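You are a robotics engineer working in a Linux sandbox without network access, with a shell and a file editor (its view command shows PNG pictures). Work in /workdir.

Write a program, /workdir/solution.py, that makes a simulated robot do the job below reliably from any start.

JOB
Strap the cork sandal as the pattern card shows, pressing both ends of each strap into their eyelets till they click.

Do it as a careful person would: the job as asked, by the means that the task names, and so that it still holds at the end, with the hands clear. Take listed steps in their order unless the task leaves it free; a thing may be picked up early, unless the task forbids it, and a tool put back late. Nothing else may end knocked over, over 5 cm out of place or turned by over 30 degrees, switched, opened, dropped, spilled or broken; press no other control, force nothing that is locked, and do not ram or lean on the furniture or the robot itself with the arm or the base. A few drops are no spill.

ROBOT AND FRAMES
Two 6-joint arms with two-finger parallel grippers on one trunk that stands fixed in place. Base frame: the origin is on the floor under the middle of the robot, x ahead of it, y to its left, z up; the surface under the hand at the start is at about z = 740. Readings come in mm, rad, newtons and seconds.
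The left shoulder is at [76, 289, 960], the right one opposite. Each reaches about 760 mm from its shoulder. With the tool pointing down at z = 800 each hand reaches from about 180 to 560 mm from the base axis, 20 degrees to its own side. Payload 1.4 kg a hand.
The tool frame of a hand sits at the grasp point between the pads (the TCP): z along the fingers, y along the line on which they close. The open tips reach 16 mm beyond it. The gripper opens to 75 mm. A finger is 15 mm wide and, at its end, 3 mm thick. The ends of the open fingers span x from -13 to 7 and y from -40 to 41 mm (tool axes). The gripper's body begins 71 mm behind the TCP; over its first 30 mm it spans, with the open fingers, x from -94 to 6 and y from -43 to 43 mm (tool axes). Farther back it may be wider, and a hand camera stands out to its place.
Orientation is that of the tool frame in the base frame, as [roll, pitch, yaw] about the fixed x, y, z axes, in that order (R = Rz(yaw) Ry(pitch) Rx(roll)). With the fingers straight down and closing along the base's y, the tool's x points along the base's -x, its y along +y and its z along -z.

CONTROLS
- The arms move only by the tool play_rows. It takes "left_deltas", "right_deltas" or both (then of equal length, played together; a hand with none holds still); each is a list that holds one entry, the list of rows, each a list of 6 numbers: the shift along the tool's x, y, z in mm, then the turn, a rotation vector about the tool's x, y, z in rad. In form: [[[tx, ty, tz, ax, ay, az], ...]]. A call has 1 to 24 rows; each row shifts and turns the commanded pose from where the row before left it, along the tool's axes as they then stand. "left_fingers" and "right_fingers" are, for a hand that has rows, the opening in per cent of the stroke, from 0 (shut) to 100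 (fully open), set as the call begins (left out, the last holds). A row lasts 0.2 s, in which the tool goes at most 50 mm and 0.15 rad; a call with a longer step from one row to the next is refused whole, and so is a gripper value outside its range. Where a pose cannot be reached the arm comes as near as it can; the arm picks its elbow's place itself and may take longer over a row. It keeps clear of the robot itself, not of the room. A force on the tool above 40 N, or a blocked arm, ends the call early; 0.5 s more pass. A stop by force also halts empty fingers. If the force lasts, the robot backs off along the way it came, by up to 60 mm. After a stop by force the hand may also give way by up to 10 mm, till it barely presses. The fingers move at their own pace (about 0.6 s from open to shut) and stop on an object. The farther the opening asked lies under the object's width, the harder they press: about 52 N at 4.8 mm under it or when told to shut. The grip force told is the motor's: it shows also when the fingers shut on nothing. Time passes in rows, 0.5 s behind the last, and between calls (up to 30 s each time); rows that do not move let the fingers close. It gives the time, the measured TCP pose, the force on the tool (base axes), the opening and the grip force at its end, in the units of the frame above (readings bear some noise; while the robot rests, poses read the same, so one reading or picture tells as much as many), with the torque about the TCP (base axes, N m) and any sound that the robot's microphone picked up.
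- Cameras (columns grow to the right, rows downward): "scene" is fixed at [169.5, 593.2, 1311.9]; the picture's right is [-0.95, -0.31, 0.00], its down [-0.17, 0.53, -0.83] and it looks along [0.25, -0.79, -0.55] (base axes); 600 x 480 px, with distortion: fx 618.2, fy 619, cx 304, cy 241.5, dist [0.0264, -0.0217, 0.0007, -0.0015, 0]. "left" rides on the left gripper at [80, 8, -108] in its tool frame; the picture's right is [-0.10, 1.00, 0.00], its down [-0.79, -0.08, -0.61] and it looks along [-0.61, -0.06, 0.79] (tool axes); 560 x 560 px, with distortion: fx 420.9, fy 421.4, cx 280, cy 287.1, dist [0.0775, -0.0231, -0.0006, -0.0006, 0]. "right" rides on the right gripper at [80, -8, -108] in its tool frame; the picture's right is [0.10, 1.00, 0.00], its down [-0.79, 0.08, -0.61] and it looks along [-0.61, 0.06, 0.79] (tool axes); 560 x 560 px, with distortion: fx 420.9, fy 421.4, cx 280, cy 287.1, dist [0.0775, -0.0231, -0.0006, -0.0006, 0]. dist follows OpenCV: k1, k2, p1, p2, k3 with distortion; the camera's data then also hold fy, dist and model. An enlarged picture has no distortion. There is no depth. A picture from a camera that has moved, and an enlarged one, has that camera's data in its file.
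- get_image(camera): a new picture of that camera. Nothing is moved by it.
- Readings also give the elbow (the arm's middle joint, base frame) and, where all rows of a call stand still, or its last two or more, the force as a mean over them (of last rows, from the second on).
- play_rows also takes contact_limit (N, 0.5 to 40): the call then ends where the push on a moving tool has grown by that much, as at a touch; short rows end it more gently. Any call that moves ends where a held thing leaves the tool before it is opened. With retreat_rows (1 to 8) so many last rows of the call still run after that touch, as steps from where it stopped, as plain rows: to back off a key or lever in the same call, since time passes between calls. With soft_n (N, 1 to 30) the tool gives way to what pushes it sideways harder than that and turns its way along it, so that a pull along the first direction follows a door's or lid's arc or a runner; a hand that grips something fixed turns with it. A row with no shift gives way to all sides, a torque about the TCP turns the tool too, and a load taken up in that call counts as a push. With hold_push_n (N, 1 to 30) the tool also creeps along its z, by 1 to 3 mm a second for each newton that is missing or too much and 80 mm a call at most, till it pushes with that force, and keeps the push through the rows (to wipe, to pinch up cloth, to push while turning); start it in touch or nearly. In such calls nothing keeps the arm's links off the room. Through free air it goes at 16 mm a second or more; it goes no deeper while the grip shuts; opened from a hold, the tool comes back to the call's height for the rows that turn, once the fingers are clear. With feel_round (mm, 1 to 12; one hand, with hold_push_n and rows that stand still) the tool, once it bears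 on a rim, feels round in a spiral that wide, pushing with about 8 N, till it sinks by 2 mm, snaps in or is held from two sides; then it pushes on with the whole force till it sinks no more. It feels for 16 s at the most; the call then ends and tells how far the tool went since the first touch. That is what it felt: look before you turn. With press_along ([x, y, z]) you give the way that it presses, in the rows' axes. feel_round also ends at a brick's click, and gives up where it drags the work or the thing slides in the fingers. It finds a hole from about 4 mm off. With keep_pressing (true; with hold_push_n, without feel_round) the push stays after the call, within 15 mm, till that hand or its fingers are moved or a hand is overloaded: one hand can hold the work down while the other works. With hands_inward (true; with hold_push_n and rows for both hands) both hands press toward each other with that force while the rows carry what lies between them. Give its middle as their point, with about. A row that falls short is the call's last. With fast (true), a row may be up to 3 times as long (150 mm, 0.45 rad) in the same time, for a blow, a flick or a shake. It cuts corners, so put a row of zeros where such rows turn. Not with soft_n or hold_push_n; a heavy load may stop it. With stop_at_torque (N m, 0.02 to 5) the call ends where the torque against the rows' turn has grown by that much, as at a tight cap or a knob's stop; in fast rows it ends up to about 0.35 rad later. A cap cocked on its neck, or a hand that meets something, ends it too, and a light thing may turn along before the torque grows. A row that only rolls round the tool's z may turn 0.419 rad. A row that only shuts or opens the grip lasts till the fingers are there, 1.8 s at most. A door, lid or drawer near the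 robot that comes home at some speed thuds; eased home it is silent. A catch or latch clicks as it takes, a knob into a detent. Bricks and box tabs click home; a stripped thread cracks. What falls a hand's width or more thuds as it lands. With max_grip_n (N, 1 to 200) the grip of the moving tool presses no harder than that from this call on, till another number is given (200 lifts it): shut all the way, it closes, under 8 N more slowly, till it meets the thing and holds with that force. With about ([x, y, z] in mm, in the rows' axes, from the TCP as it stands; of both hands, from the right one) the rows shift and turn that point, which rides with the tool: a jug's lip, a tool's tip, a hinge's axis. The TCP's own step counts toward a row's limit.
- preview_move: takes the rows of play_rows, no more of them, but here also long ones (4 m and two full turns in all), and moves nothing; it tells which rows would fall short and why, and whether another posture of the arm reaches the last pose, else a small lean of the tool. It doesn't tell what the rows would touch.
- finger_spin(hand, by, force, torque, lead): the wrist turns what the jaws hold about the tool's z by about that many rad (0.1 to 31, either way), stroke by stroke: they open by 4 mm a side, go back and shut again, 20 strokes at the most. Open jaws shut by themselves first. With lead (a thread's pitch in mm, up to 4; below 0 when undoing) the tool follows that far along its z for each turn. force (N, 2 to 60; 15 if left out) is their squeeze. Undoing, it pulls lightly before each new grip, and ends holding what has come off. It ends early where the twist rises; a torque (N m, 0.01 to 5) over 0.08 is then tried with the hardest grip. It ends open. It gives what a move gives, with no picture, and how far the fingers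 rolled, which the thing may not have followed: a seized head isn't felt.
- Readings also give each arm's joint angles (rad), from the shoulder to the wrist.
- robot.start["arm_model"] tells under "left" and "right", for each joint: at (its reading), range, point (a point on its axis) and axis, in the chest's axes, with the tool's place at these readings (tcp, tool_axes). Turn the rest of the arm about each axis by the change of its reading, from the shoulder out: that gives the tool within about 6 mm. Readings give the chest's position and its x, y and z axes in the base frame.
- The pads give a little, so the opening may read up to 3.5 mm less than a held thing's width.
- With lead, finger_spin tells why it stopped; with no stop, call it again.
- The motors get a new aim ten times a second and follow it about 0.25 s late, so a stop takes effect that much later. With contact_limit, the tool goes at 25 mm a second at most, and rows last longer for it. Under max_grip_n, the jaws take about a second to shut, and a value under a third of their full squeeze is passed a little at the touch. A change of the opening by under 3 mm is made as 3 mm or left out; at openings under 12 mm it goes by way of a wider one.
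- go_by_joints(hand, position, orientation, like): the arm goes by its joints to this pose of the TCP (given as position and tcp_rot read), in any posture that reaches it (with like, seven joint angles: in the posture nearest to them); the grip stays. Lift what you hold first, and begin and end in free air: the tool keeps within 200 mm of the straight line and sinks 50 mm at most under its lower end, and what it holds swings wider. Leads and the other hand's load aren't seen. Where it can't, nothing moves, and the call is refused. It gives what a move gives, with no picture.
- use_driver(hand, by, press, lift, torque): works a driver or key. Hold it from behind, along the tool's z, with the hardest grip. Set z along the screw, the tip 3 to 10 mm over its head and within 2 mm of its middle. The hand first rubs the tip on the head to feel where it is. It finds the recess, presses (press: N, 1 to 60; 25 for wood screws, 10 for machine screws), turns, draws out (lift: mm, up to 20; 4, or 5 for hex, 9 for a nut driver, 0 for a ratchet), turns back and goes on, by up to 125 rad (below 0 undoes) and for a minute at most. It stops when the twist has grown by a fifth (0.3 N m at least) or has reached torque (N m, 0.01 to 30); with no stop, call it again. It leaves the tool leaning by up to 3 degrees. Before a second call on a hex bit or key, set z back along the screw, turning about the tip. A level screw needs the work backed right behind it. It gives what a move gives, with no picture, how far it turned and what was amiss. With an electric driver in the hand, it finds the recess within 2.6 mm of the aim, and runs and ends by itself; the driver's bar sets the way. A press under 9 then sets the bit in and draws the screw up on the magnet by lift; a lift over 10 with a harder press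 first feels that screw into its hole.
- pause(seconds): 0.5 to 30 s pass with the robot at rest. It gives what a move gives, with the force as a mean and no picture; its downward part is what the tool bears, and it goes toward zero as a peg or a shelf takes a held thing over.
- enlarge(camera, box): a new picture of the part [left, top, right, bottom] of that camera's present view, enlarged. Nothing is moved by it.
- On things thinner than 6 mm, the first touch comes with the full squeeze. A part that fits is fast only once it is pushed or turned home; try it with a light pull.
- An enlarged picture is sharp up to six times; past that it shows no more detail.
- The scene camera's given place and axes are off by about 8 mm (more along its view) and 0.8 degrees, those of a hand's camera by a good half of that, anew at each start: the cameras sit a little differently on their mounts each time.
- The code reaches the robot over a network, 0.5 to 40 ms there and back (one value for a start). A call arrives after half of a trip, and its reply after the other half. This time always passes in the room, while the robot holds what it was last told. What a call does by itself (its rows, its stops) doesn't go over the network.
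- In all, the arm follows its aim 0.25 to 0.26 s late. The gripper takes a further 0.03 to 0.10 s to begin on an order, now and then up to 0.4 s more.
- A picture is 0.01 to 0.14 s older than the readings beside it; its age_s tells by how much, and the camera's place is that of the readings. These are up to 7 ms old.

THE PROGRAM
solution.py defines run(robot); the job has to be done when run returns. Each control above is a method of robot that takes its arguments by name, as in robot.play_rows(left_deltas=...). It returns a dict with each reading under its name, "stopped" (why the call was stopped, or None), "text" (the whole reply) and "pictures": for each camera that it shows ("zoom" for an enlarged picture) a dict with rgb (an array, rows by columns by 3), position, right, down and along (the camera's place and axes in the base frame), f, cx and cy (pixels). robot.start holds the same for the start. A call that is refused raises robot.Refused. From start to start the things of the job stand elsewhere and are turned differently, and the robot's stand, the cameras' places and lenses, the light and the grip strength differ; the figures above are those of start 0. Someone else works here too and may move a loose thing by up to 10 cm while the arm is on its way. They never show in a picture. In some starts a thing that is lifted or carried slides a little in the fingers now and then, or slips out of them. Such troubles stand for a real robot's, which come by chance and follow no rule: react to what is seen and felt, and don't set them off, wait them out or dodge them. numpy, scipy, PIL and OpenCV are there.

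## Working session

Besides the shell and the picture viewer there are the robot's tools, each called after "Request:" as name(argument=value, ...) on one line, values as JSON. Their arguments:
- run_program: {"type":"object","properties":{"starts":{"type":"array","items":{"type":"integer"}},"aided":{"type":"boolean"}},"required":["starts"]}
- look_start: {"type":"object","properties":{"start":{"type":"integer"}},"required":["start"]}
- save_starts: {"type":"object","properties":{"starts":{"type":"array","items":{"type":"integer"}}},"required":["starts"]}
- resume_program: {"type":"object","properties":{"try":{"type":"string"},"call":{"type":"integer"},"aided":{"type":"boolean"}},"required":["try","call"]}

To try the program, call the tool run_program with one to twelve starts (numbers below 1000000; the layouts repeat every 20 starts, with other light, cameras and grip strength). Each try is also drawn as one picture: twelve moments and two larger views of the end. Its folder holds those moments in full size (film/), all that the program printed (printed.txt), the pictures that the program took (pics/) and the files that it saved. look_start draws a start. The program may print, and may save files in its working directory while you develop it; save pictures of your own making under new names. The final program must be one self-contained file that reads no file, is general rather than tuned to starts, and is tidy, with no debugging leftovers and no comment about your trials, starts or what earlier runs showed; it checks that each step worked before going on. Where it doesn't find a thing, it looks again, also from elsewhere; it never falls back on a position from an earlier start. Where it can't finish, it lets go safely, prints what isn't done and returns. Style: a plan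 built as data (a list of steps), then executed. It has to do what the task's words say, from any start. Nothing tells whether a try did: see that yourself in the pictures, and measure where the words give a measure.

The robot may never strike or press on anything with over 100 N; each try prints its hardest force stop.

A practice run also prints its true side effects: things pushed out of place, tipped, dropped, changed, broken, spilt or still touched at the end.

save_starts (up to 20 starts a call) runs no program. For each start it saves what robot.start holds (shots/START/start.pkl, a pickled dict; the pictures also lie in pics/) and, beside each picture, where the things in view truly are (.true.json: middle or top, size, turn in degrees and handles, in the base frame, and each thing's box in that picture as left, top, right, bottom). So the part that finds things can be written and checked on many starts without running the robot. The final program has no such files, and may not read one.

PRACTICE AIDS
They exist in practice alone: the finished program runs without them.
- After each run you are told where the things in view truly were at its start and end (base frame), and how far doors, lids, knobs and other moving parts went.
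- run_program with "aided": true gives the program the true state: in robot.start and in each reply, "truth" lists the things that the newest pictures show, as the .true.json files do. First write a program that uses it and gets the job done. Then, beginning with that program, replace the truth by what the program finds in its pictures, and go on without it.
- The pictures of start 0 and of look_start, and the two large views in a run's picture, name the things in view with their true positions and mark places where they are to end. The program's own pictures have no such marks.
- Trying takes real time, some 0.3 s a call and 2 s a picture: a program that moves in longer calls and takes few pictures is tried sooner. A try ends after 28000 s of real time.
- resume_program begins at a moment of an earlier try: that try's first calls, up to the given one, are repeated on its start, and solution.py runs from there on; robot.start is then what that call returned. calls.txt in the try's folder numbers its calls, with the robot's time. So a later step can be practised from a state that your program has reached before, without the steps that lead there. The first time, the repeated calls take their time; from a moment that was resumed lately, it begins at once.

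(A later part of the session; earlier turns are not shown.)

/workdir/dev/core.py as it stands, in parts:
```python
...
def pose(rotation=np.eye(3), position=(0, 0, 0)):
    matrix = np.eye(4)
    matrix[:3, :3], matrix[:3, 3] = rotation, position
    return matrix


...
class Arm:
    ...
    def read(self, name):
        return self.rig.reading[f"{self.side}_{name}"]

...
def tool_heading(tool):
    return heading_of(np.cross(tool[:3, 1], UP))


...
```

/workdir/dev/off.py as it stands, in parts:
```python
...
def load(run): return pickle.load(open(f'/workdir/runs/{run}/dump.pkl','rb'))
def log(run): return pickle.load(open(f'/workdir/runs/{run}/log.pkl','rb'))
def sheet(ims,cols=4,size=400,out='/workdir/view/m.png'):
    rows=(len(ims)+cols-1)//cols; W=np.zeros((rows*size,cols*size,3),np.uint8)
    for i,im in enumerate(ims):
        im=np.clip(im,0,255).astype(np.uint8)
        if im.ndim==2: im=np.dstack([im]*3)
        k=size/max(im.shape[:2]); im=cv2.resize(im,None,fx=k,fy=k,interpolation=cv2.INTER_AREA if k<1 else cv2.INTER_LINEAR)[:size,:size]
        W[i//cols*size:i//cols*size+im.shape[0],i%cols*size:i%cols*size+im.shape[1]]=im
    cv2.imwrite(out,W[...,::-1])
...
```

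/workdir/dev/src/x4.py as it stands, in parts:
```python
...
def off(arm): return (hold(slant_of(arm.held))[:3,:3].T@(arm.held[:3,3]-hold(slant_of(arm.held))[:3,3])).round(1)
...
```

```bash
cd /workdir; cp -r dev/src dev/src_bak5; cp solution.py dev/sol_040.py; cat runs/040_start56/trace.txt | cut -c1-200; for s in 55 57 58 59 40 67 71; do echo == $s; grep -c "press [1-4]" runs/040_start$s/trace.txt; grep -E "FAILED|False|\[[0-9]+\] " runs/040_start$s/trace.txt | cut -c1-200; done
```

```text
1 find the sole [] t 5.4 3
34 calibrate the left hand [] t 39.3 9
67 calibrate the right hand [] t 71.1 16
83 pick up the red strap [('right', 10.5, 45, [1.6, 0.0, 0.5])] t 92.1 18
116 take the red strap's other end [('left', 10.5, -40, [0.5, 0.0, -0.7]), ('right', 10.5, 45, [1.6, 0.0, 0.5])] t 125.3 27
  122 2R pred [  6.5 -18.2  10.8] tip [  6.1 -17.2  13.3] [-0. -0.] [ 0. 41.] [3 1] ([6.5, -17.9, 13.0], 1)
  128 2R pred [ 0.3 -0.8  2.2] tip [ 0.9 -1.9  1.3] [-0. -1.] [ 0. 36.] [3 1] ([1.5, -2.9, 1.0], 0)
  133 2R pred [ 0.1 -0.8  2.8] tip [ 0.4 -1.   3. ] [ 0. -0.] [ 0. 39.] [3 1] ([1.5, -1.9, 2.0], 0)
  147 press 2R 15 True 13 [ 0.   0.4 -0.6] [ 0.4  0.5 -9.1]
  165 press 2R 20 True 14 [ 0.  -0.1 -9.1] [ -1.    0.8 -10.4]
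169 press the red strap's first end in [('left', 10.5, -40, [0.5, 0.0, -0.7])] t 186.1 29
  176 1L pred [-1.1 -0.7 10.5] tip [-4.8 -3.9  9.3] [-1.  2.] [44. 36.] [3 2] ([-3.8, -2.1, 10.0], 1)
  180 1L pred [-0.8  0.1  2.7] tip [-1.  -0.3  2.8] [0. 0.] [39. 31.] [3 2] ([0.2, 1.9, 3.0], 2)
  186 1L pred [-0.5  1.   2.8] tip [-0.9  1.2  2.1] [0. 0.] [36. 27.] [3 2] ([0.2, 2.9, 2.0], 2)
  200 press 1L 15 True 13 [-0.1  0.1 -2.1] [ -1.5  -0.1 -11.1]
206 press the red strap's other end in [] t 227.2 32
220 pick up the white strap [('left', 10.5, 45, [0.6, 0.0, -0.3])] t 245.6 34
282 take the white strap's other end [('left', 10.5, 45, [0.6, 0.0, -0.3]), ('right', 10.5, -41, [-0.4, 0.0, -0.1])] t 352.9 73
  287 2L pred [ 7.  17.  12.3] tip [ 9.9 21.4 15.1] [ 1. -0.] [ 0. 34.] [2 1] ([10.5, 22.9, 15.0], 0)
  291 2L pred [0.6 0.4 2.4] tip [1.7 1.7 2.3] [0. 0.] [ 0. 31.] [2 1] ([1.5, 2.9, 2.0], 0)
  295 2L pred [0.1 0.3 2.7] tip [-0.4  0.4  2. ] [-0.  0.] [ 0. 29.] [3 1] ([-0.5, 0.9, 2.0], 1)
  308 press 2L 15 True 12 [ 0.3  0.3 -1.3] [-0.5  0.2 -9.9]
  328 press 2L 20 True 14 [ 0.  -0.  -9.9] [ -1.   -0.7 -10.8]
332 press the white strap's first end in [('right', 10.5, -41, [-0.4, 0.0, -0.1])] t 413.9 76
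  339 1R pred [ 0.7  1.5 11.4] tip [-0.4 -1.4 11. ] [ 0. -0.] [38. 35.] [1 1] ([0.2, -0.2, 11.0], 0)
  342 1R pred [-0.3 -1.   3.6] tip [ 0.1 -1.1  3.9] [ 0. -0.] [38. 34.] [1 1] ([1.2, -0.2, 4.0], 0)
  357 press 1R 15 True 14 [-0.   0.2 -2.9] [ -1.2  -1.2 -10.4]
363 press the white strap's other end in [] t 452.8 78
378 pick up the green strap [('right', 10.5, 45, [0.9, 0.0, 0.3])] t 474.2 81
403 take the green strap's other end [('left', 10.5, -43, [-0.1, 0.0, 0.1]), ('right', 10.5, 45, [0.9, 0.0, 0.3])] t 507.9 92
  409 3R pred [  6.  -19.5  10.6] tip [  8.1 -20.3  11.4] [ 0. -0.] [ 0. 37.] [4 1] ([7.8, -20.3, 11.0], 0)
  416 3R pred [-1.  -0.8  3.2] tip [-1.7 -0.2  3. ] [-1. -0.] [ 0. 31.] [3 2] ([-1.2, -0.3, 3.0], 0)
  419 3R pred [-0.1 -0.2  3.7] tip [-0.4 -0.3  3.8] [-0. -0.] [ 0. 32.] [3 2] ([-0.2, -0.3, 3.0], 0)
  433 press 3R 15 True 13 [ 1.7  1.5 -0.4] [  0.3  -0.4 -10.4]
437 press the green strap's first end in [('left', 10.5, -43, [-0.1, 0.0, 0.1])] t 547.5 95
  447 3L pred [-0.2  1.3  9.5] tip [-1.1  1.6  9.1] [-0.  0.] [30. 39.] [2 1] ([-1.2, 2.0, 9.0], 0)
  450 3L pred [-0.   0.3  3. ] tip [0.1 0.5 3.4] [0. 0.] [27. 36.] [2 1] ([-0.2, 0.0, 3.0], 1)
  466 press 3L 15 True 15 [-0.1 -0.3 -1.4] [  0.6   2.1 -10.7]
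472 press the green strap's other end in [] t 590.2 97
488 pick up the black strap [('left', 10.5, 45, [0.4, 0.0, 1.2])] t 609.1 99
511 take the black strap's other end [('left', 10.5, 45, [0.4, 0.0, 1.2]), ('right', 10.5, -48, [1.4, 0.0, 0.3])] t 642.7 111
  517 4L pred [ 9.3 17.5 11.4] tip [ 8.7 15.5 11.2] [-0. -0.] [ 0. 48.] [2 1] ([7.9, 16.1, 11.0], 1)
  523 4L pred [0.9 0.5 2.7] tip [2.2 2.2 2.4] [0. 1.] [ 0. 37.] [1 2] ([1.9, 3.1, 2.0], 1)
  527 4L pred [0.4 0.7 2.5] tip [0.7 0.4 2.2] [ 0. -0.] [ 0. 38.] [1 2] ([-0.1, 1.1, 2.0], 0)
  541 press 4L 15 True 13 [ 0.5 -1.2 -0.8] [  0.9  -0.3 -10.9]
545 press the black strap's first end in [('right', 10.5, -48, [1.4, 0.0, 0.3])] t 682.4 115
  554 4R pred [ 0.3 -0.5  9.4] tip [-0.5 -0.5  9.3] [-0. -1.] [48. 31.] [1 1] ([-0.1, -0.9, 9.0], 1)
  561 4R pred [-0.8 -0.8  3.3] tip [-1.5 -0.2  2.8] [-0.  0.] [46. 21.] [1 1] ([-1.1, -0.9, 3.0], 0)
  564 4R pred [-0.8 -0.7  2.7] tip [-0.8 -0.9  2.7] [-0. -0.] [45. 23.] [1 1] ([-1.1, -0.9, 3.0], 0)
  582 press 4R 15 True 17 [-0.1  0.7 -3.8] [ 0.2 -1.  -9.9]
  600 press 4R 20 True 14 [ 0.   0.  -9.9] [  0.6   1.6 -11.7]
606 press the black strap's other end in [] t 755.0 119
== 55
10
== 57
11
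== 58
11
== 59
11
  134 press 2R 15 False 8 [ 1.3 -1.4 -0.7] [ 2.5 -1.  -1. ]
== 40
12
== 67
11
  153 press 2R 15 False 20 [-0.6  0.4 -1. ] [-1.2  1.  -8.2]
== 71
12
  398 press 3R 15 False 8 [-0.4 -0.  -1.3] [-0.8 -0.2 -4.4]
```

View /workdir/runs/040_start56/film.png

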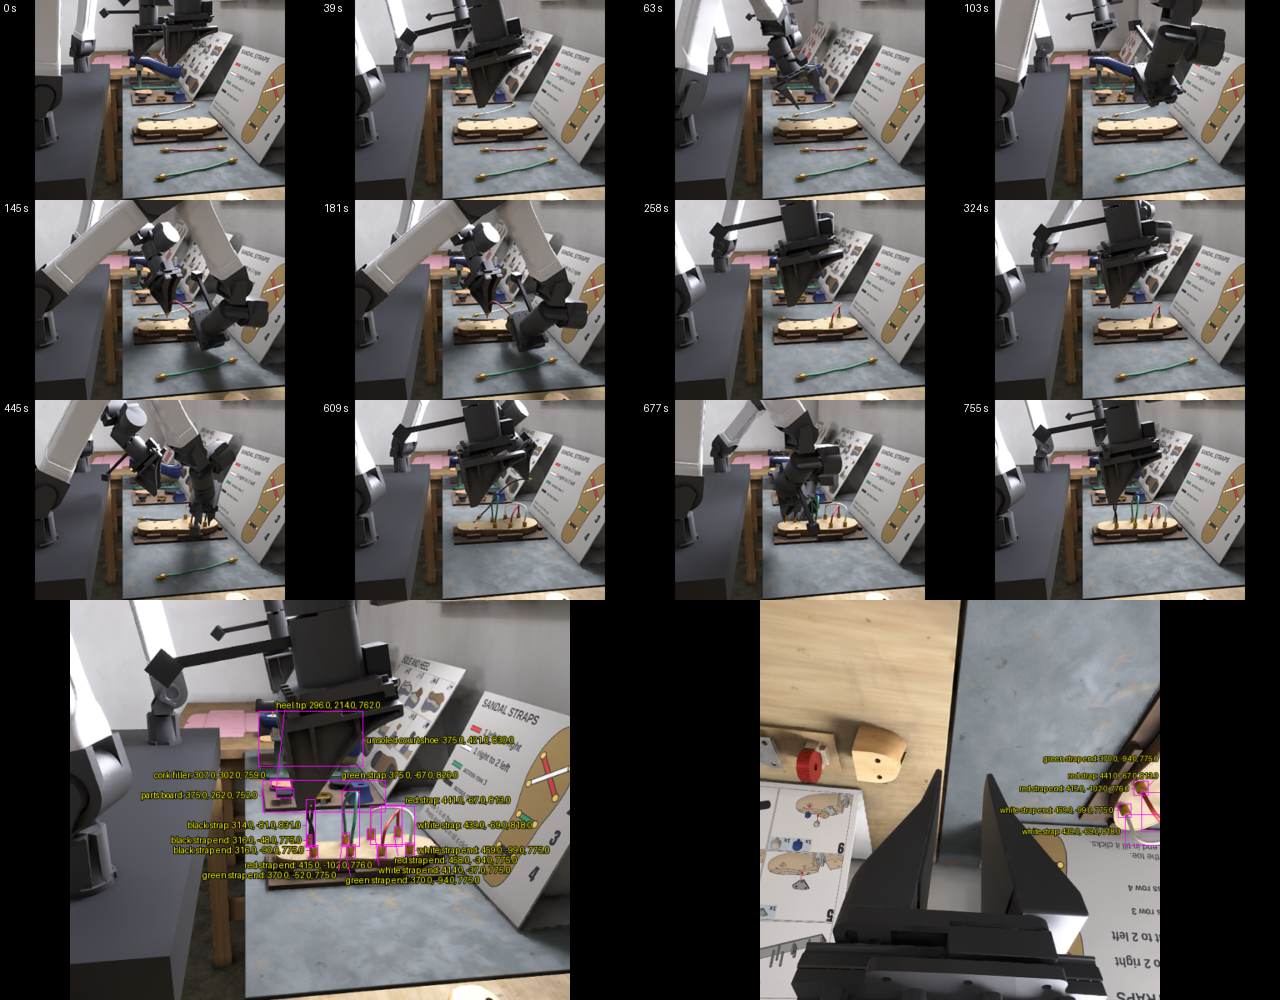

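```bash
cd /workdir; cat dev/t34.py; cat dev/off.py | head -60
```

```text
exec(open('/workdir/dev/off.py').read())
run=sys.argv[1]; lo,hi=int(sys.argv[2]),int(sys.argv[3]); h=sys.argv[4]
L=log(run); P=lambda o,h:pose(Rotation.from_euler('xyz',o[h+'_tcp_rot']).as_matrix(),o[h+'_position'])
cmd=P(L[0][2],h); ref=None
for i,(n,k,o) in enumerate(L):
    if n!='play_rows': continue
    for r in k.get(h+'_deltas',[[]])[0]: cmd=cmd@twist(np.array(r))
    if lo<=i<=hi and h+'_deltas' in k:
        T=P(o,h); ref=T if ref is None else ref
        print(i,T[:3,3]-ref[:3,3],np.degrees(rotvec(T[:3,:3]@ref[:3,:3].T)),'cmd',cmd[:3,3]-T[:3,3],np.degrees(rotvec(cmd[:3,:3]@T[:3,:3].T)),'F',np.array(o.get(h+'_mean force',o[h+'_force'])),np.array(o[h+'_torque']),o[h+'_grip_width'],'snap' if 'snap' in o['text'] else '')
import pickle,sys,glob,json,time
exec(open('/workdir/dev/core.py').read())
np.set_printoptions(precision=2,suppress=True,linewidth=200)
def V(d):
    v=View.__new__(View); v.rgb=d['rgb'].astype(np.float32); v.frame=d['frame'].copy(); v.focal=d['focal']; v.centre=d['centre']; v.dist=d['dist']; return v
def load(run): return pickle.load(open(f'/workdir/runs/{run}/dump.pkl','rb'))
def log(run): return pickle.load(open(f'/workdir/runs/{run}/log.pkl','rb'))
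def sheet(ims,cols=4,size=400,out='/workdir/view/m.png'):
    rows=(len(ims)+cols-1)//cols; W=np.zeros((rows*size,cols*size,3),np.uint8)
    for i,im in enumerate(ims):
        im=np.clip(im,0,255).astype(np.uint8)
        if im.ndim==2: im=np.dstack([im]*3)
        k=size/max(im.shape[:2]); im=cv2.resize(im,None,fx=k,fy=k,interpolation=cv2.INTER_AREA if k<1 else cv2.INTER_LINEAR)[:size,:size]
        W[i//cols*size:i//cols*size+im.shape[0],i%cols*size:i%cols*size+im.shape[1]]=im
    cv2.imwrite(out,W[...,::-1])
def dots(im,px,col=(0,255,255),r=1):
    for p in np.reshape(px,(-1,2)):
        if np.isfinite(p).all(): cv2.circle(im,tuple(int(x) for x in np.rint(np.clip(p,-5000,5000)*16)),int(r*16),col,-1,cv2.LINE_AA,4)
    return im
def label(im,t,col=(255,0,255)): cv2.putText(im,t,(5,22),0,0.7,col,2); return im
def crop(v,p,r,size=400,img=None):
    c=v.project(p); s=v.scale(p); k=size/(2*r*s); M=np.array([[k,0,size/2-k*c[0]],[0,k,size/2-k*c[1]]])
    im=cv2.warpAffine(v.rgb if img is None else img,M,(size,size),flags=cv2.INTER_CUBIC); im=np.clip(im,0,255).astype(np.uint8)
    if im.ndim==2: im=np.dstack([im]*3)
    return im,(lambda px:(px-c)*k+size/2)
def overlay(v,end,r=18,img=None,gain=1):
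    im,f=crop(v,end[:3,3],r,img=img); im=np.clip(im*float(gain),0,255).astype(np.uint8); return dots(im,f(v.project(apply(end,silhouette(v,end)[0]))),r=1)
def truths(d,run,colour=''):
    s=[t for _,_,o in log(run) for t in (o.get('truth') or []) if t['name']=='cork sandal sole'][0]; c=np.array(s['centre'])+[0,0,12]
    return [(t['name'][:5],np.array(t['centre'])-c,t.get('yaw'),t.get('tilt')) for t in d['truth'] if t['name'].endswith(colour+' strap end')]
def scatter(x,y,cols,title='',size=500):
    im=np.full((size,size,3),255,np.uint8); x=np.array(x,float); y=np.array(y,float); lo=np.array([x.min(),y.min()]); hi=np.array([x.max(),y.max()])
    P=lambda a,b:(int(40+(a-lo[0])/(hi[0]-lo[0]+1e-9)*(size-55)),int(size-30-(b-lo[1])/(hi[1]-lo[1]+1e-9)*(size-55)))
    for t in np.linspace(0,1,6):
        a,b=lo+t*(hi-lo); cv2.line(im,P(a,lo[1]),P(a,hi[1]),(220,220,220)); cv2.line(im,P(lo[0],b),P(hi[0],b),(220,220,220))
        cv2.putText(im,'%.3g'%a,(P(a,0)[0]-15,size-10),0,0.4,(0,0,0)); cv2.putText(im,'%.3g'%b,(0,P(0,b)[1]),0,0.4,(0,0,0))
    for a,b,c in zip(x,y,cols): cv2.circle(im,P(a,b),2,tuple(int(v) for v in c),-1)
    cv2.putText(im,title,(50,15),0,0.5,(0,0,0)); return im
```

```bash
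cd /workdir; python3 - <<'E'
import pickle,numpy as np
L=pickle.load(open('runs/040_start56/log.pkl','rb'))
for i in range(133,170):
    n,k,o=L[i]
    x=[l for l in o['text'].split('\n') if l.startswith('heard')]
    T=[(t['centre'],t.get('tilt')) for t in o.get('truth') or [] if t['name']=='red strap end']
    print(i,n,o.get('right_position'),o.get('right_mean force'),o.get('right_grip_width'),x,T)
print([t for t in L[600][2].get('truth') or [] if 'red' in t['name']])
for i in range(170,len(L),12):
    o=L[i][2]
    print(i,[(t['centre'],t.get('tilt')) for t in o.get('truth') or [] if t['name']=='red strap end'])
E
```

```text
133 enlarge None None None [] [([350.0, -71.0, 807.0], 1), ([416.0, -105.0, 787.0], 0)]
134 play_rows [418.2, -110.8, 795.8] None 10.5 [] [([350.0, -71.0, 807.0], 1), ([415.0, -103.0, 784.0], 1)]
135 play_rows [418.4, -111.0, 795.5] [-2.38, 0.1, 2.41] 10.5 [] [([350.0, -71.0, 807.0], 1), ([415.0, -103.0, 784.0], 1)]
136 play_rows [417.7, -110.9, 794.0] [2.94, -0.54, 1.48] 10.5 [] [([350.0, -71.0, 807.0], 1), ([415.0, -103.0, 783.0], 1)]
137 play_rows [418.7, -111.8, 792.0] [-3.56, 0.33, 5.38] 10.5 [] [([350.0, -71.0, 807.0], 1), ([415.0, -103.0, 782.0], 1)]
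138 play_rows [417.8, -112.2, 790.9] [5.22, 0.5, 4.51] 10.5 [] [([350.0, -71.0, 807.0], 1), ([415.0, -103.0, 781.0], 1)]
139 play_rows [419.0, -112.9, 789.4] [-5.79, 0.85, 10.16] 10.5 [] [([349.0, -71.0, 807.0], 1), ([415.0, -103.0, 780.0], 0)]
140 play_rows [417.7, -111.5, 789.6] [-0.19, 0.48, 10.26] 10.5 [] [([349.0, -71.0, 807.0], 1), ([415.0, -103.0, 780.0], 0)]
141 play_rows [417.7, -111.3, 788.3] [-0.5, 0.44, 13.16] 10.5 [] [([349.0, -71.0, 807.0], 1), ([415.0, -103.0, 780.0], 0)]
142 play_rows [417.4, -111.3, 787.8] [3.58, 0.13, 12.39] 10.5 [] [([349.0, -71.0, 807.0], 1), ([415.0, -103.0, 779.0], 0)]
143 play_rows [418.1, -111.7, 784.7] [-0.11, 0.1, 12.47] 10.5 ['heard: snap'] [([349.0, -71.0, 807.0], 1), ([415.0, -103.0, 776.0], 1)]
144 play_rows [417.9, -112.2, 783.9] [0.91, -0.26, 17.27] 10.5 [] [([349.0, -71.0, 807.0], 1), ([415.0, -103.0, 776.0], 1)]
145 play_rows [418.4, -113.1, 783.7] [-4.36, 0.58, 17.96] 10.5 [] [([349.0, -71.0, 807.0], 1), ([415.0, -103.0, 776.0], 1)]
146 play_rows [418.8, -112.6, 785.1] None 10.5 [] [([350.0, -71.0, 806.0], 1), ([415.0, -103.0, 776.0], 1)]
147 play_rows [418.3, -110.2, 787.6] None 10.5 [] [([350.0, -71.0, 806.0], 1), ([415.0, -103.0, 776.0], 0)]
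148 play_rows [419.0, -109.9, 787.9] [3.19, -0.4, -0.12] 21.6 [] [([350.0, -71.0, 806.0], 1), ([414.0, -103.0, 776.0], 1)]
149 play_rows [418.8, -111.3, 788.0] None 21.6 [] [([350.0, -71.0, 806.0], 1), ([414.0, -103.0, 776.0], 1)]
150 play_rows [418.6, -109.6, 790.1] None 21.6 [] [([350.0, -70.0, 806.0], 1), ([414.0, -103.0, 776.0], 1)]
151 play_rows [417.8, -110.0, 790.5] [-3.83, 0.42, 1.18] 10.5 [] [([350.0, -70.0, 806.0], 1), ([415.0, -103.0, 776.0], 0)]
152 play_rows [416.5, -109.4, 789.8] [5.8, -0.31, 0.75] 10.5 [] [([350.0, -70.0, 806.0], 1), ([414.0, -104.0, 776.0], 0)]
153 play_rows [418.0, -110.0, 788.8] [0.26, -1.3, 4.0] 10.5 [] [([350.0, -70.0, 806.0], 1), ([414.0, -104.0, 776.0], 1)]
154 play_rows [417.9, -110.4, 788.3] [-0.32, -0.45, 5.63] 10.5 [] [([350.0, -70.0, 806.0], 1), ([414.0, -104.0, 776.0], 0)]
155 play_rows [417.4, -110.1, 787.6] [2.85, -0.87, 6.19] 10.5 [] [([350.0, -70.0, 806.0], 1), ([414.0, -104.0, 775.0], 0)]
156 play_rows [418.6, -111.3, 786.8] [-6.81, -0.46, 10.47] 10.5 [] [([350.0, -70.0, 806.0], 1), ([414.0, -104.0, 775.0], 1)]
157 play_rows [417.1, -110.4, 786.6] [4.67, -0.06, 9.68] 10.5 [] [([350.0, -70.0, 806.0], 1), ([414.0, -104.0, 775.0], 1)]
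158 play_rows [418.0, -111.7, 786.0] [-4.89, 0.12, 14.1] 10.5 [] [([350.0, -70.0, 806.0], 1), ([414.0, -104.0, 775.0], 0)]
159 play_rows [416.8, -110.6, 785.8] [-1.28, 0.3, 12.48] 10.5 [] [([350.0, -70.0, 806.0], 1), ([414.0, -104.0, 775.0], 0)]
160 play_rows [416.5, -110.7, 785.4] [0.76, 0.21, 14.43] 10.5 [] [([350.0, -70.0, 806.0], 1), ([414.0, -104.0, 775.0], 0)]
161 play_rows [416.9, -111.5, 785.2] [2.07, 0.49, 16.0] 10.5 [] [([350.0, -70.0, 806.0], 1), ([414.0, -104.0, 775.0], 0)]
162 play_rows [416.6, -111.0, 785.1] [0.65, -0.27, 16.18] 10.5 [] [([350.0, -70.0, 806.0], 1), ([414.0, -104.0, 775.0], 0)]
163 play_rows [416.6, -111.2, 784.8] [1.18, -0.48, 18.44] 10.5 [] [([350.0, -70.0, 806.0], 1), ([414.0, -104.0, 775.0], 1)]
164 play_rows [417.1, -110.5, 786.4] None 10.5 [] [([350.0, -70.0, 806.0], 1), ([414.0, -104.0, 775.0], 1)]
165 play_rows [416.6, -108.9, 789.2] None 10.5 [] [([350.0, -70.0, 806.0], 1), ([414.0, -104.0, 775.0], 0)]
166 play_rows [416.0, -109.3, 788.0] [3.5, -0.72, -1.72] 21.6 [] [([350.0, -70.0, 806.0], 1), ([414.0, -104.0, 775.0], 0)]
167 play_rows [427.0, -140.7, 823.5] None 21.6 [] [([350.0, -70.0, 806.0], 1), ([414.0, -104.0, 775.0], 0)]
168 preview_move None None None [] [([350.0, -70.0, 806.0], 1), ([414.0, -104.0, 775.0], 0)]
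169 play_rows [275.5, -342.6, 963.0] None 21.6 [] [([350.0, -70.0, 806.0], 1), ([414.0, -104.0, 775.0], 0)]
[{'name': 'red strap', 'centre': [441.0, -67.0, 813.0], 'corners': [[416.0, -102.0, 789.0], [416.0, -102.0, 789.0], [458.0, -35.0, 788.0], [458.0, -34.0, 794.0]], 'top_z': 828.0}, {'name': 'red strap end', 'centre': [458.0, -34.0, 775.0], 'size': [12.0, 12.0, 26.0], 'yaw': -153.0, 'tilt': 2, 'foot_top_z': [762.0, 788.0]}, {'name': 'red strap end', 'centre': [415.0, -102.0, 776.0], 'size': [12.0, 12.0, 26.0], 'yaw': -160.0, 'tilt': 4, 'foot_top_z': [762.0, 789.0]}]
170 [([450.0, -38.0, 803.0], 2), ([416.0, -101.0, 780.0], 6)]
182 [([459.0, -33.0, 788.0], 2), ([416.0, -101.0, 780.0], 9)]
194 [([459.0, -33.0, 780.0], 2), ([416.0, -102.0, 776.0], 7)]
206 [([459.0, -34.0, 775.0], 0), ([416.0, -102.0, 776.0], 6)]
218 [([459.0, -34.0, 775.0], 0), ([416.0, -102.0, 776.0], 6)]
230 [([459.0, -34.0, 775.0], 1), ([416.0, -102.0, 776.0], 6)]
242 [([459.0, -34.0, 775.0], 1), ([416.0, -102.0, 776.0], 6)]
254 [([459.0, -34.0, 775.0], 1), ([416.0, -102.0, 776.0], 6)]
266 [([459.0, -34.0, 775.0], 1), ([416.0, -102.0, 776.0], 6)]
278 [([459.0, -34.0, 775.0], 1), ([416.0, -102.0, 776.0], 6)]
290 [([459.0, -34.0, 775.0], 1), ([416.0, -102.0, 776.0], 5)]
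302 [([459.0, -34.0, 775.0], 2), ([416.0, -102.0, 776.0], 5)]
314 [([459.0, -34.0, 775.0], 1), ([416.0, -102.0, 776.0], 4)]
326 [([459.0, -34.0, 775.0], 2), ([416.0, -102.0, 776.0], 4)]
338 [([459.0, -34.0, 775.0], 2), ([416.0, -102.0, 776.0], 4)]
350 [([459.0, -34.0, 775.0], 2), ([416.0, -102.0, 776.0], 4)]
362 [([458.0, -35.0, 775.0], 2), ([415.0, -103.0, 776.0], 4)]
374 [([458.0, -35.0, 775.0], 2), ([415.0, -103.0, 776.0], 4)]
386 [([458.0, -35.0, 775.0], 2), ([415.0, -103.0, 776.0], 4)]
398 [([458.0, -35.0, 775.0], 2), ([415.0, -103.0, 776.0], 4)]
410 [([458.0, -35.0, 775.0], 2), ([415.0, -103.0, 776.0], 4)]
422 [([458.0, -35.0, 775.0], 2), ([415.0, -103.0, 776.0], 4)]
434 [([458.0, -35.0, 775.0], 2), ([415.0, -103.0, 776.0], 4)]
446 [([458.0, -35.0, 775.0], 2), ([415.0, -103.0, 776.0], 4)]
458 [([458.0, -35.0, 775.0], 2), ([415.0, -103.0, 776.0], 4)]
470 [([458.0, -34.0, 775.0], 2), ([414.0, -102.0, 776.0], 4)]
482 [([458.0, -34.0, 775.0], 2), ([414.0, -102.0, 776.0], 4)]
494 [([458.0, -34.0, 775.0], 2), ([414.0, -102.0, 776.0], 4)]
506 [([458.0, -34.0, 775.0], 2), ([414.0, -102.0, 776.0], 4)]
518 [([458.0, -34.0, 775.0], 2), ([414.0, -102.0, 776.0], 4)]
530 [([458.0, -34.0, 775.0], 2), ([415.0, -102.0, 776.0], 4)]
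542 [([458.0, -34.0, 775.0], 2), ([415.0, -102.0, 776.0], 4)]
554 [([458.0, -34.0, 775.0], 2), ([415.0, -102.0, 776.0], 4)]
566 [([458.0, -34.0, 775.0], 2), ([415.0, -102.0, 776.0], 4)]
578 [([458.0, -34.0, 775.0], 2), ([415.0, -102.0, 776.0], 4)]
590 [([458.0, -34.0, 775.0], 2), ([415.0, -102.0, 776.0], 4)]
602 [([458.0, -34.0, 775.0], 2), ([415.0, -102.0, 776.0], 4)]
```

```bash
cd /workdir; python3 - <<'E'
import pickle,numpy as np
L=pickle.load(open('runs/040_start56/log.pkl','rb'))
for i in range(165,208):
    n,k,o=L[i]
    x=[l for l in o['text'].split('\n') if l.startswith('heard')]
    T=[(t['centre'],t.get('tilt')) for t in o.get('truth') or [] if t['name'] in('red strap end','cork sandal sole')]
    print(i,n[:5],o.get('left_position'),o.get('left_force'),x,T)
print([t for t in L[600][2].get('truth') or [] if 'sandal' in t['name']])
E
```

```text
165 play_ [348.9, -67.1, 825.7] [0.7, 0.4, 0.5] [] [([350.0, -70.0, 806.0], 1), ([414.0, -104.0, 775.0], 0), ([385.0, -70.0, 760.0], 0)]
166 play_ [348.9, -67.1, 825.7] [-0.1, 0.3, 0.2] [] [([350.0, -70.0, 806.0], 1), ([414.0, -104.0, 775.0], 0), ([385.0, -70.0, 760.0], 0)]
167 play_ [348.9, -67.2, 825.6] [0.6, 1.0, -0.2] [] [([350.0, -70.0, 806.0], 1), ([414.0, -104.0, 775.0], 0), ([385.0, -70.0, 760.0], 0)]
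168 previ None None [] [([350.0, -70.0, 806.0], 1), ([414.0, -104.0, 775.0], 0), ([385.0, -70.0, 760.0], 0)]
169 play_ [348.9, -67.2, 825.6] [-0.1, 0.7, 0.7] [] [([350.0, -70.0, 806.0], 1), ([414.0, -104.0, 775.0], 0), ([385.0, -70.0, 760.0], 0)]
170 play_ [451.3, -33.6, 821.8] [-7.4, 3.1, -0.5] [] [([450.0, -38.0, 803.0], 2), ([416.0, -101.0, 780.0], 6), ([386.0, -68.0, 763.0], 3)]
171 play_ [455.6, -33.1, 812.6] [-3.0, 2.4, 1.7] [] [([455.0, -37.0, 795.0], 1), ([416.0, -101.0, 779.0], 6), ([386.0, -68.0, 762.0], 3)]
172 play_ [455.6, -33.1, 812.7] [-3.8, 1.8, 0.9] [] [([455.0, -37.0, 795.0], 1), ([416.0, -101.0, 779.0], 6), ([386.0, -68.0, 762.0], 2)]
173 previ None None [] [([455.0, -37.0, 795.0], 1), ([416.0, -101.0, 779.0], 6), ([386.0, -68.0, 762.0], 2)]
174 play_ [455.7, -33.2, 812.7] [-3.6, 1.3, 1.8] [] [([455.0, -37.0, 795.0], 1), ([416.0, -101.0, 779.0], 6), ([386.0, -68.0, 762.0], 2)]
175 enlar None None [] [([455.0, -37.0, 795.0], 1), ([416.0, -101.0, 779.0], 6), ([386.0, -68.0, 762.0], 2)]
176 enlar None None [] [([455.0, -37.0, 795.0], 1), ([416.0, -101.0, 779.0], 6), ([386.0, -68.0, 762.0], 2)]
177 play_ [458.6, -29.2, 805.4] [-0.7, -2.2, 1.6] [] [([458.0, -34.0, 788.0], 1), ([416.0, -101.0, 779.0], 7), ([386.0, -68.0, 762.0], 3)]
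178 play_ [459.4, -28.3, 805.7] [-8.4, 2.9, 0.6] [] [([459.0, -33.0, 788.0], 2), ([416.0, -101.0, 779.0], 8), ([386.0, -68.0, 762.0], 3)]
179 enlar None None [] [([459.0, -33.0, 788.0], 2), ([416.0, -101.0, 779.0], 8), ([386.0, -68.0, 762.0], 3)]
180 enlar None None [] [([459.0, -33.0, 788.0], 2), ([416.0, -101.0, 779.0], 8), ([386.0, -68.0, 762.0], 3)]
181 play_ [459.5, -28.0, 806.0] [-5.9, 0.3, -0.5] [] [([458.0, -33.0, 788.0], 3), ([416.0, -101.0, 779.0], 8), ([386.0, -68.0, 762.0], 3)]
182 play_ [460.0, -28.2, 806.0] [-1.6, -1.3, 0.4] [] [([459.0, -33.0, 788.0], 2), ([416.0, -101.0, 780.0], 9), ([386.0, -68.0, 762.0], 3)]
183 play_ [459.6, -26.9, 805.2] [-5.7, -0.3, 0.7] [] [([458.0, -32.0, 787.0], 2), ([416.0, -101.0, 779.0], 8), ([386.0, -68.0, 762.0], 3)]
184 play_ [460.0, -27.0, 805.7] [3.7, -4.8, -0.2] [] [([459.0, -32.0, 787.0], 2), ([416.0, -101.0, 780.0], 9), ([386.0, -68.0, 762.0], 3)]
185 enlar None None [] [([459.0, -32.0, 787.0], 2), ([416.0, -101.0, 780.0], 9), ([386.0, -68.0, 762.0], 3)]
186 enlar None None [] [([459.0, -32.0, 787.0], 2), ([416.0, -101.0, 780.0], 9), ([386.0, -68.0, 762.0], 3)]
187 play_ [460.8, -28.1, 801.5] [-6.6, 3.2, 3.0] [] [([460.0, -33.0, 784.0], 2), ([416.0, -101.0, 779.0], 8), ([386.0, -68.0, 762.0], 2)]
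188 play_ [459.6, -28.2, 799.6] [-4.7, 2.1, 5.7] [] [([460.0, -33.0, 783.0], 2), ([416.0, -101.0, 778.0], 8), ([386.0, -68.0, 761.0], 2)]
189 play_ [459.0, -27.6, 798.4] [1.9, -4.0, 4.5] [] [([460.0, -33.0, 782.0], 2), ([416.0, -101.0, 778.0], 8), ([386.0, -68.0, 761.0], 2)]
190 play_ [458.8, -28.1, 797.7] [-2.6, 0.6, 4.0] [] [([460.0, -33.0, 781.0], 2), ([416.0, -102.0, 777.0], 7), ([386.0, -69.0, 761.0], 1)]
191 play_ [458.2, -27.4, 796.8] [2.2, -2.6, 7.2] [] [([460.0, -33.0, 781.0], 2), ([416.0, -102.0, 776.0], 7), ([386.0, -69.0, 760.0], 1)]
192 play_ [457.4, -27.6, 795.9] [2.1, -3.2, 7.3] [] [([459.0, -33.0, 781.0], 2), ([416.0, -102.0, 776.0], 7), ([386.0, -69.0, 760.0], 0)]
193 play_ [457.6, -27.5, 795.0] [2.2, -2.5, 7.9] [] [([459.0, -33.0, 780.0], 2), ([416.0, -102.0, 776.0], 7), ([386.0, -69.0, 760.0], 0)]
194 play_ [456.8, -27.4, 794.3] [-2.3, 1.5, 11.2] [] [([459.0, -33.0, 780.0], 2), ([416.0, -102.0, 776.0], 7), ([386.0, -69.0, 760.0], 0)]
195 play_ [455.7, -26.6, 792.9] [2.7, -3.4, 11.5] [] [([459.0, -33.0, 779.0], 3), ([416.0, -102.0, 776.0], 7), ([386.0, -69.0, 760.0], 0)]
196 play_ [455.2, -26.7, 789.7] [1.8, -2.4, 10.2] ['heard: snap'] [([459.0, -33.0, 776.0], 2), ([416.0, -102.0, 776.0], 7), ([386.0, -69.0, 760.0], 0)]
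197 play_ [455.4, -26.3, 788.7] [2.7, -3.7, 12.1] [] [([459.0, -33.0, 775.0], 2), ([416.0, -102.0, 776.0], 7), ([386.0, -69.0, 760.0], 0)]
198 play_ [455.5, -26.5, 788.0] [-1.8, -0.3, 16.5] [] [([459.0, -33.0, 775.0], 2), ([416.0, -102.0, 776.0], 6), ([386.0, -69.0, 760.0], 0)]
199 play_ [457.8, -27.7, 790.4] [-3.8, 0.6, 9.1] [] [([459.0, -33.0, 775.0], 2), ([416.0, -102.0, 776.0], 6), ([386.0, -69.0, 760.0], 0)]
200 play_ [459.5, -28.5, 792.6] [-6.8, 2.4, 2.1] [] [([459.0, -33.0, 775.0], 2), ([416.0, -102.0, 776.0], 6), ([386.0, -69.0, 760.0], 0)]
201 play_ [462.3, -26.1, 792.9] [-3.2, 1.0, 0.9] [] [([459.0, -33.0, 775.0], 1), ([416.0, -102.0, 776.0], 6), ([386.0, -69.0, 760.0], 0)]
202 play_ [444.1, -1.5, 828.4] [4.3, -3.2, -3.1] [] [([459.0, -34.0, 775.0], 0), ([416.0, -102.0, 776.0], 6), ([386.0, -69.0, 760.0], 0)]
203 previ None None [] [([459.0, -34.0, 775.0], 0), ([416.0, -102.0, 776.0], 6), ([386.0, -69.0, 760.0], 0)]
204 play_ [444.2, -1.5, 828.3] [0.5, -1.7, -1.8] [] [([459.0, -34.0, 775.0], 0), ([416.0, -102.0, 776.0], 6), ([386.0, -69.0, 760.0], 0)]
205 previ None None [] [([459.0, -34.0, 775.0], 0), ([416.0, -102.0, 776.0], 6), ([386.0, -69.0, 760.0], 0)]
206 play_ [284.9, 343.0, 967.3] [3.9, 0.1, 2.0] [] [([459.0, -34.0, 775.0], 0), ([416.0, -102.0, 776.0], 6)]
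207 play_ [285.0, 342.7, 967.2] [-0.1, -0.2, 0.3] [] [([459.0, -34.0, 775.0], 0), ([416.0, -102.0, 776.0], 6)]
[{'name': 'cork sandal sole', 'centre': [385.0, -68.0, 760.0], 'size': [246.0, 90.0, 24.0], 'yaw': 0.0, 'tilt': 0, 'foot_top_z': [748.0, 772.0]}]
```

```bash
cd /workdir; cat > dev/t60.py <<'E'
import pickle,sys,glob,numpy as np,re
for d in sorted(sum([glob.glob(f'/workdir/runs/{p}*') for p in sys.argv[1:]],[])):
    try: L=pickle.load(open(d+'/log.pkl','rb'))
    except Exception: continue
    steps=[(int(m.group(1)),m.group(2)) for m in (re.match(r'(\d+) ([a-z].*?) \[',l) for l in open(d+'/trace.txt')) if m]
    S=[(i,np.array(t['centre']),t['tilt'],t['yaw']) for i,(n,k,o) in enumerate(L) for t in o.get('truth') or [] if t['name']=='cork sandal sole']
    if not S: continue
    out=[];lo=0
    for hi,title in steps:
        s=[x for x in S if lo<x[0]<=hi]
        E=[t['tilt'] for n,k,o in L[lo+1:hi+1] for t in o.get('truth') or [] if t['name'].endswith('strap end') and t['centre'][2]<780.5 and abs(t['centre'][1]-S[0][1][1])<40 and t['centre'][2]>770]
        if s and (max(x[2] for x in s)>0 or max(x[1][2] for x in s)>760 or max(E,default=0)>4): out.append((title.replace("press the ","").replace("strap's ","").replace(' end in',''),int(max(x[1][2] for x in s)-760),max(x[2] for x in s),max(E,default=0)))
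        lo=hi
    last={}
    for n,k,o in L[-40:]:
        for t in o.get('truth') or []:
            if t['name'].endswith('strap end') and t['centre'][2]<781 and t['centre'][2]>770: last[(t['name'][0],t['centre'][1]>S[0][1][1])]=(int(t['centre'][2]-775),t['tilt'])
    print(d[-11:],out,' END',[v for k,v in sorted(last.items())])
E
python3 dev/t60.py 033 040
```

```text
033_start45 []  END [(0, 1), (0, 3), (0, 4), (0, 2), (0, 3), (0, 1), (0, 1), (0, 4)]
033_start46 []  END [(0, 2), (0, 3), (0, 2), (0, 1), (0, 3), (0, 1), (0, 2), (0, 3)]
033_start47 []  END [(0, 2), (0, 1), (0, 2), (0, 2), (0, 2), (0, 1), (0, 1), (0, 2)]
033_start48 [('red other', 1, 1, 5)]  END [(0, 1), (0, 3), (0, 3), (0, 2), (0, 3), (0, 1), (0, 1), (0, 3)]
033_start50 []  END [(0, 3), (0, 2), (0, 3), (0, 1), (0, 1), (0, 3)]
033_start51 []  END [(0, 1), (0, 1), (0, 3), (0, 2), (0, 3), (0, 1), (0, 2), (0, 2)]
033_start53 []  END [(0, 1), (0, 2), (0, 2), (0, 3), (0, 2), (0, 1), (0, 2), (0, 3)]
033_start54 [('red other', 2, 2, 7), ('pick up the white strap', 0, 0, 5), ('take the white other end', 0, 0, 5), ('white first', 0, 0, 5)]  END [(0, 3), (0, 1), (0, 2), (0, 2), (0, 4), (0, 1), (0, 2), (0, 2)]
040_start40 []  END [(0, 0), (0, 2), (0, 3), (0, 2), (0, 3), (0, 1), (0, 1), (0, 2)]
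040_start55 [('red other', 0, 1, 4), ('take the black other end', 0, 0, 11)]  END [(0, 2), (0, 2), (0, 4), (0, 4), (0, 3), (0, 1), (0, 1), (0, 3)]
040_start56 [('red other', 3, 3, 9), ('pick up the white strap', 0, 0, 6), ('take the white other end', 0, 0, 6), ('white first', 0, 0, 6)]  END [(0, 0), (0, 1), (0, 3), (0, 2), (1, 4), (0, 2), (0, 1), (0, 2)]
040_start57 []  END [(0, 1), (0, 2), (0, 2), (0, 1), (0, 2), (0, 1), (0, 1), (0, 3)]
040_start58 []  END [(0, 2), (0, 2), (0, 1), (0, 1), (0, 2), (0, 1), (0, 2), (0, 3)]
040_start59 []  END [(0, 0), (0, 2), (0, 2), (0, 1), (0, 2), (0, 1), (0, 1), (0, 2)]
040_start67 []  END [(0, 2), (0, 1), (0, 3), (0, 2), (0, 2), (0, 1), (0, 1), (0, 2)]
040_start71 [('green first', 0, 0, 5)]  END [(0, 1), (0, 1), (0, 4), (0, 2), (0, 3), (0, 1), (0, 2), (0, 2)]
```

```bash
cd /workdir; ls runs/040_start56/pics | head -80 | tr '\n' ' '; grep -n "" runs/040_start56/calls.txt | sed -n 168,182p | cut -c1-150
```

```text
000_left.json 000_left.png 000_right.json 000_right.png 000_scene.json 000_scene.png 006_left.json 006_left.png 010_left.json 010_left.png 013_left.json 013_left.png 017_left.json 017_left.png 020_left.json 020_left.png 024_left.json 024_left.png 027_left.json 027_left.png 031_left.json 031_left.png 034_zoom.json 034_zoom.png 037_zoom.json 037_zoom.png 044_right.json 044_right.png 048_right.json 048_right.png 051_right.json 051_right.png 055_right.json 055_right.png 058_right.json 058_right.png 062_right.json 062_right.png 065_right.json 065_right.png 069_right.json 069_right.png 072_zoom.json 072_zoom.png 075_zoom.json 075_zoom.png 083_right.json 083_right.png 088_zoom.json 088_zoom.png 091_zoom.json 091_zoom.png 109_left.json 109_left.png 113_left.json 113_left.png 129_zoom.json 129_zoom.png 131_zoom.json 131_zoom.png 141_zoom.json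 141_zoom.png 142_zoom.json 142_zoom.png 147_zoom.json 147_zoom.png 148_zoom.json 148_zoom.png 153_zoom.json 153_zoom.png 154_zoom.json 154_zoom.png 202_zoom.json 202_zoom.png 203_zoom.json 203_zoom.png 206_zoom.json 206_zoom.png 207_zoom.json 207_zoom.png 168:168 182.6 s preview_move
169:169 186.1 s play_rows
170:170 188.6 s play_rows
171:171 189.3 s play_rows
172:172 190.8 s play_rows
173:173 191.2 s preview_move
174:174 193.3 s play_rows
175:175 193.3 s enlarge
176:176 193.3 s enlarge
177:177 194.6 s play_rows
178:178 195.3 s play_rows
179:179 195.3 s enlarge
180:180 195.3 s enlarge
181:181 196.4 s play_rows
182:182 197.1 s play_rows
```

```bash
cd /workdir; ls runs/040_start56/film; python3 - <<'E'
exec(open('/workdir/dev/off.py').read())
R=lambda p:cv2.imread(p)[...,::-1]
ims=[R(f'runs/040_start56/pics/{n}_zoom.png') for n in (202,203,206,207)]+[R(f'runs/040_start56/film/'+f) for f in sorted(__import__('os').listdir('runs/040_start56/film'))[4:6]]
sheet(ims,3,520)
E
```

```text
00_0s.png
01_39s.png
02_63s.png
03_103s.png
04_145s.png
05_181s.png
06_258s.png
07_324s.png
08_445s.png
09_609s.png
10_677s.png
11_755s.png
```

View /workdir/view/m.png

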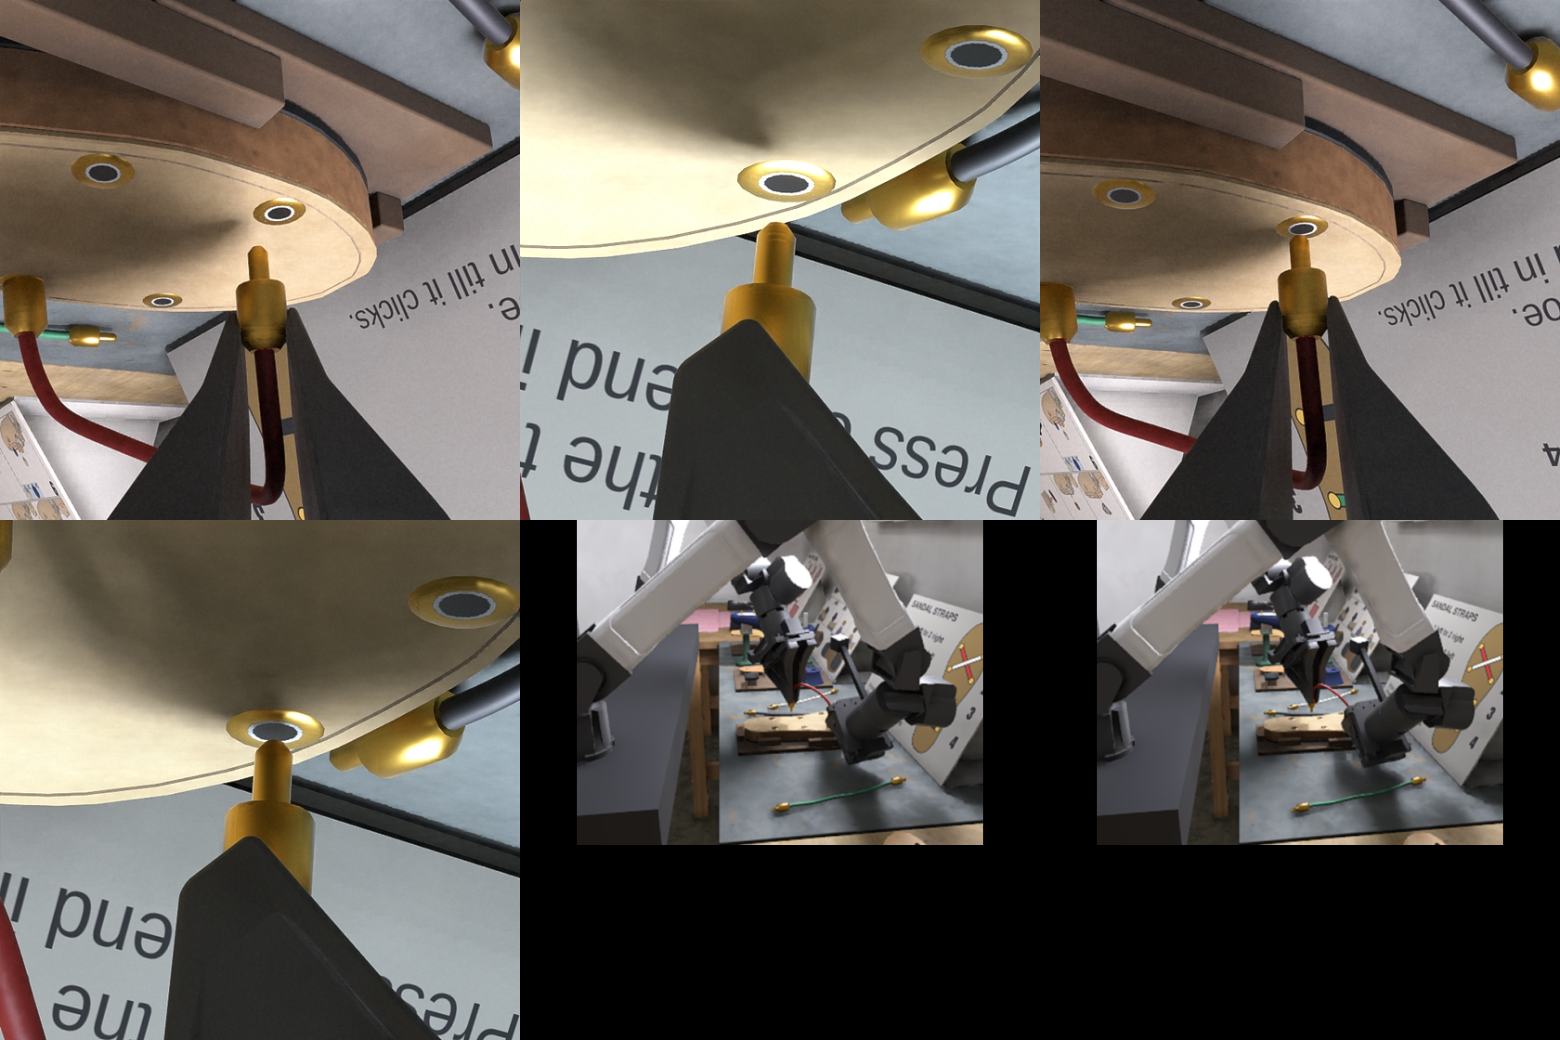

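```bash
cd /workdir; cat > dev/t61.py <<'E'
exec(open('/workdir/dev/off.py').read())
import re
for d in sorted(sum([glob.glob(f'/workdir/runs/{p}*') for p in sys.argv[1:]],[])):
    L=pickle.load(open(d+'/log.pkl','rb')); out=[]
    S=[t['centre'] for n,k,o in L for t in o.get('truth') or [] if t['name']=='cork sandal sole'][:1]
    seen=set()
    for l in open(d+'/trace.txt'):
        m=re.match(r'\s+(\d+) press (\w\w) ',l)
        if m and m.group(2) not in seen:
            seen.add(m.group(2)); i=int(m.group(1)); h='left' if m.group(2)[1]=='L' else 'right'; o=L[i][2]
            T=pose(Rotation.from_euler('xyz',o[h+'_tcp_rot']).as_matrix(),o[h+'_position'])
            out.append((m.group(2),round(tool_heading(T))))
    print(d[-11:],S,out)
E
python3 dev/t61.py 033 040
```

```text
033_start45 [[435.0, -19.0, 760.0]] [('2R', -77), ('1L', -51), ('2L', 81), ('1R', 58), ('3R', -77), ('3L', -51), ('4L', 75), ('4R', 49)]
033_start46 [[385.0, -69.0, 760.0]] [('2R', -76), ('1L', -53), ('2L', 72), ('1R', 59), ('3R', -76), ('3L', -54), ('4L', 62), ('4R', 62)]
033_start47 [[335.0, 31.0, 760.0]] [('2R', -74), ('1L', -50), ('2L', 83), ('1R', 61), ('3R', -71), ('3L', -59), ('4L', 75), ('4R', 87)]
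033_start48 [[435.0, -119.0, 760.0]] [('2R', -74), ('1L', -49), ('2L', 74), ('1R', 60), ('3R', -74), ('3L', -49), ('4L', 61), ('4R', 51)]
033_start50 [[335.0, -69.0, 760.0]] [('2R', -78), ('1L', -50), ('2L', 71), ('1R', 56), ('3R', -77), ('3L', -50)]
033_start51 [[335.0, -69.0, 760.0]] [('2R', -73), ('1L', -49), ('2L', 71), ('1R', 61), ('3R', -73), ('3L', -55), ('4L', 61), ('4R', 85)]
033_start53 [[335.0, -69.0, 760.0]] [('2R', -75), ('1L', -52), ('2L', 68), ('1R', 60), ('3R', -75), ('3L', -61), ('4L', 59), ('4R', 89)]
033_start54 [[385.0, -69.0, 760.0]] [('2R', -78), ('1L', -49), ('2L', 73), ('1R', 58), ('3R', -78), ('3L', -49), ('4L', 61), ('4R', 62)]
040_start40 [[335.0, -69.0, 760.0]] [('2R', -73), ('1L', -49), ('2L', 68), ('1R', 62), ('3R', -73), ('3L', -58), ('4L', 60), ('4R', 95)]
040_start55 [[385.0, 31.0, 760.0]] [('2R', -76), ('1L', -51), ('2L', 84), ('1R', 57), ('3R', -73), ('3L', -51), ('4L', 75), ('4R', 51)]
040_start56 [[385.0, -69.0, 760.0]] [('2R', -71), ('1L', -50), ('2L', 72), ('1R', 64), ('3R', -72), ('3L', -50), ('4L', 63), ('4R', 63)]
040_start57 [[385.0, -69.0, 760.0]] [('2R', -76), ('1L', -53), ('2L', 70), ('1R', 60), ('3R', -76), ('3L', -53), ('4L', 64), ('4R', 62)]
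040_start58 [[435.0, 31.0, 760.0]] [('2R', -74), ('1L', -52), ('2L', 86), ('1R', 61), ('3R', -74), ('3L', -52), ('4L', 74), ('4R', 51)]
040_start59 [[435.0, -119.0, 760.0]] [('2R', -74), ('1L', -53), ('2L', 74), ('1R', 61), ('3R', -73), ('3L', -53), ('4L', 62), ('4R', 51)]
040_start67 [[335.0, 31.0, 760.0]] [('2R', -75), ('1L', -50), ('2L', 73), ('1R', 60), ('3R', -72), ('3L', -56), ('4L', 74), ('4R', 90)]
040_start71 [[335.0, -69.0, 760.0]] [('2R', -73), ('1L', -50), ('2L', 71), ('1R', 61), ('3R', -73), ('3L', -56), ('4L', 62), ('4R', 88)]
```

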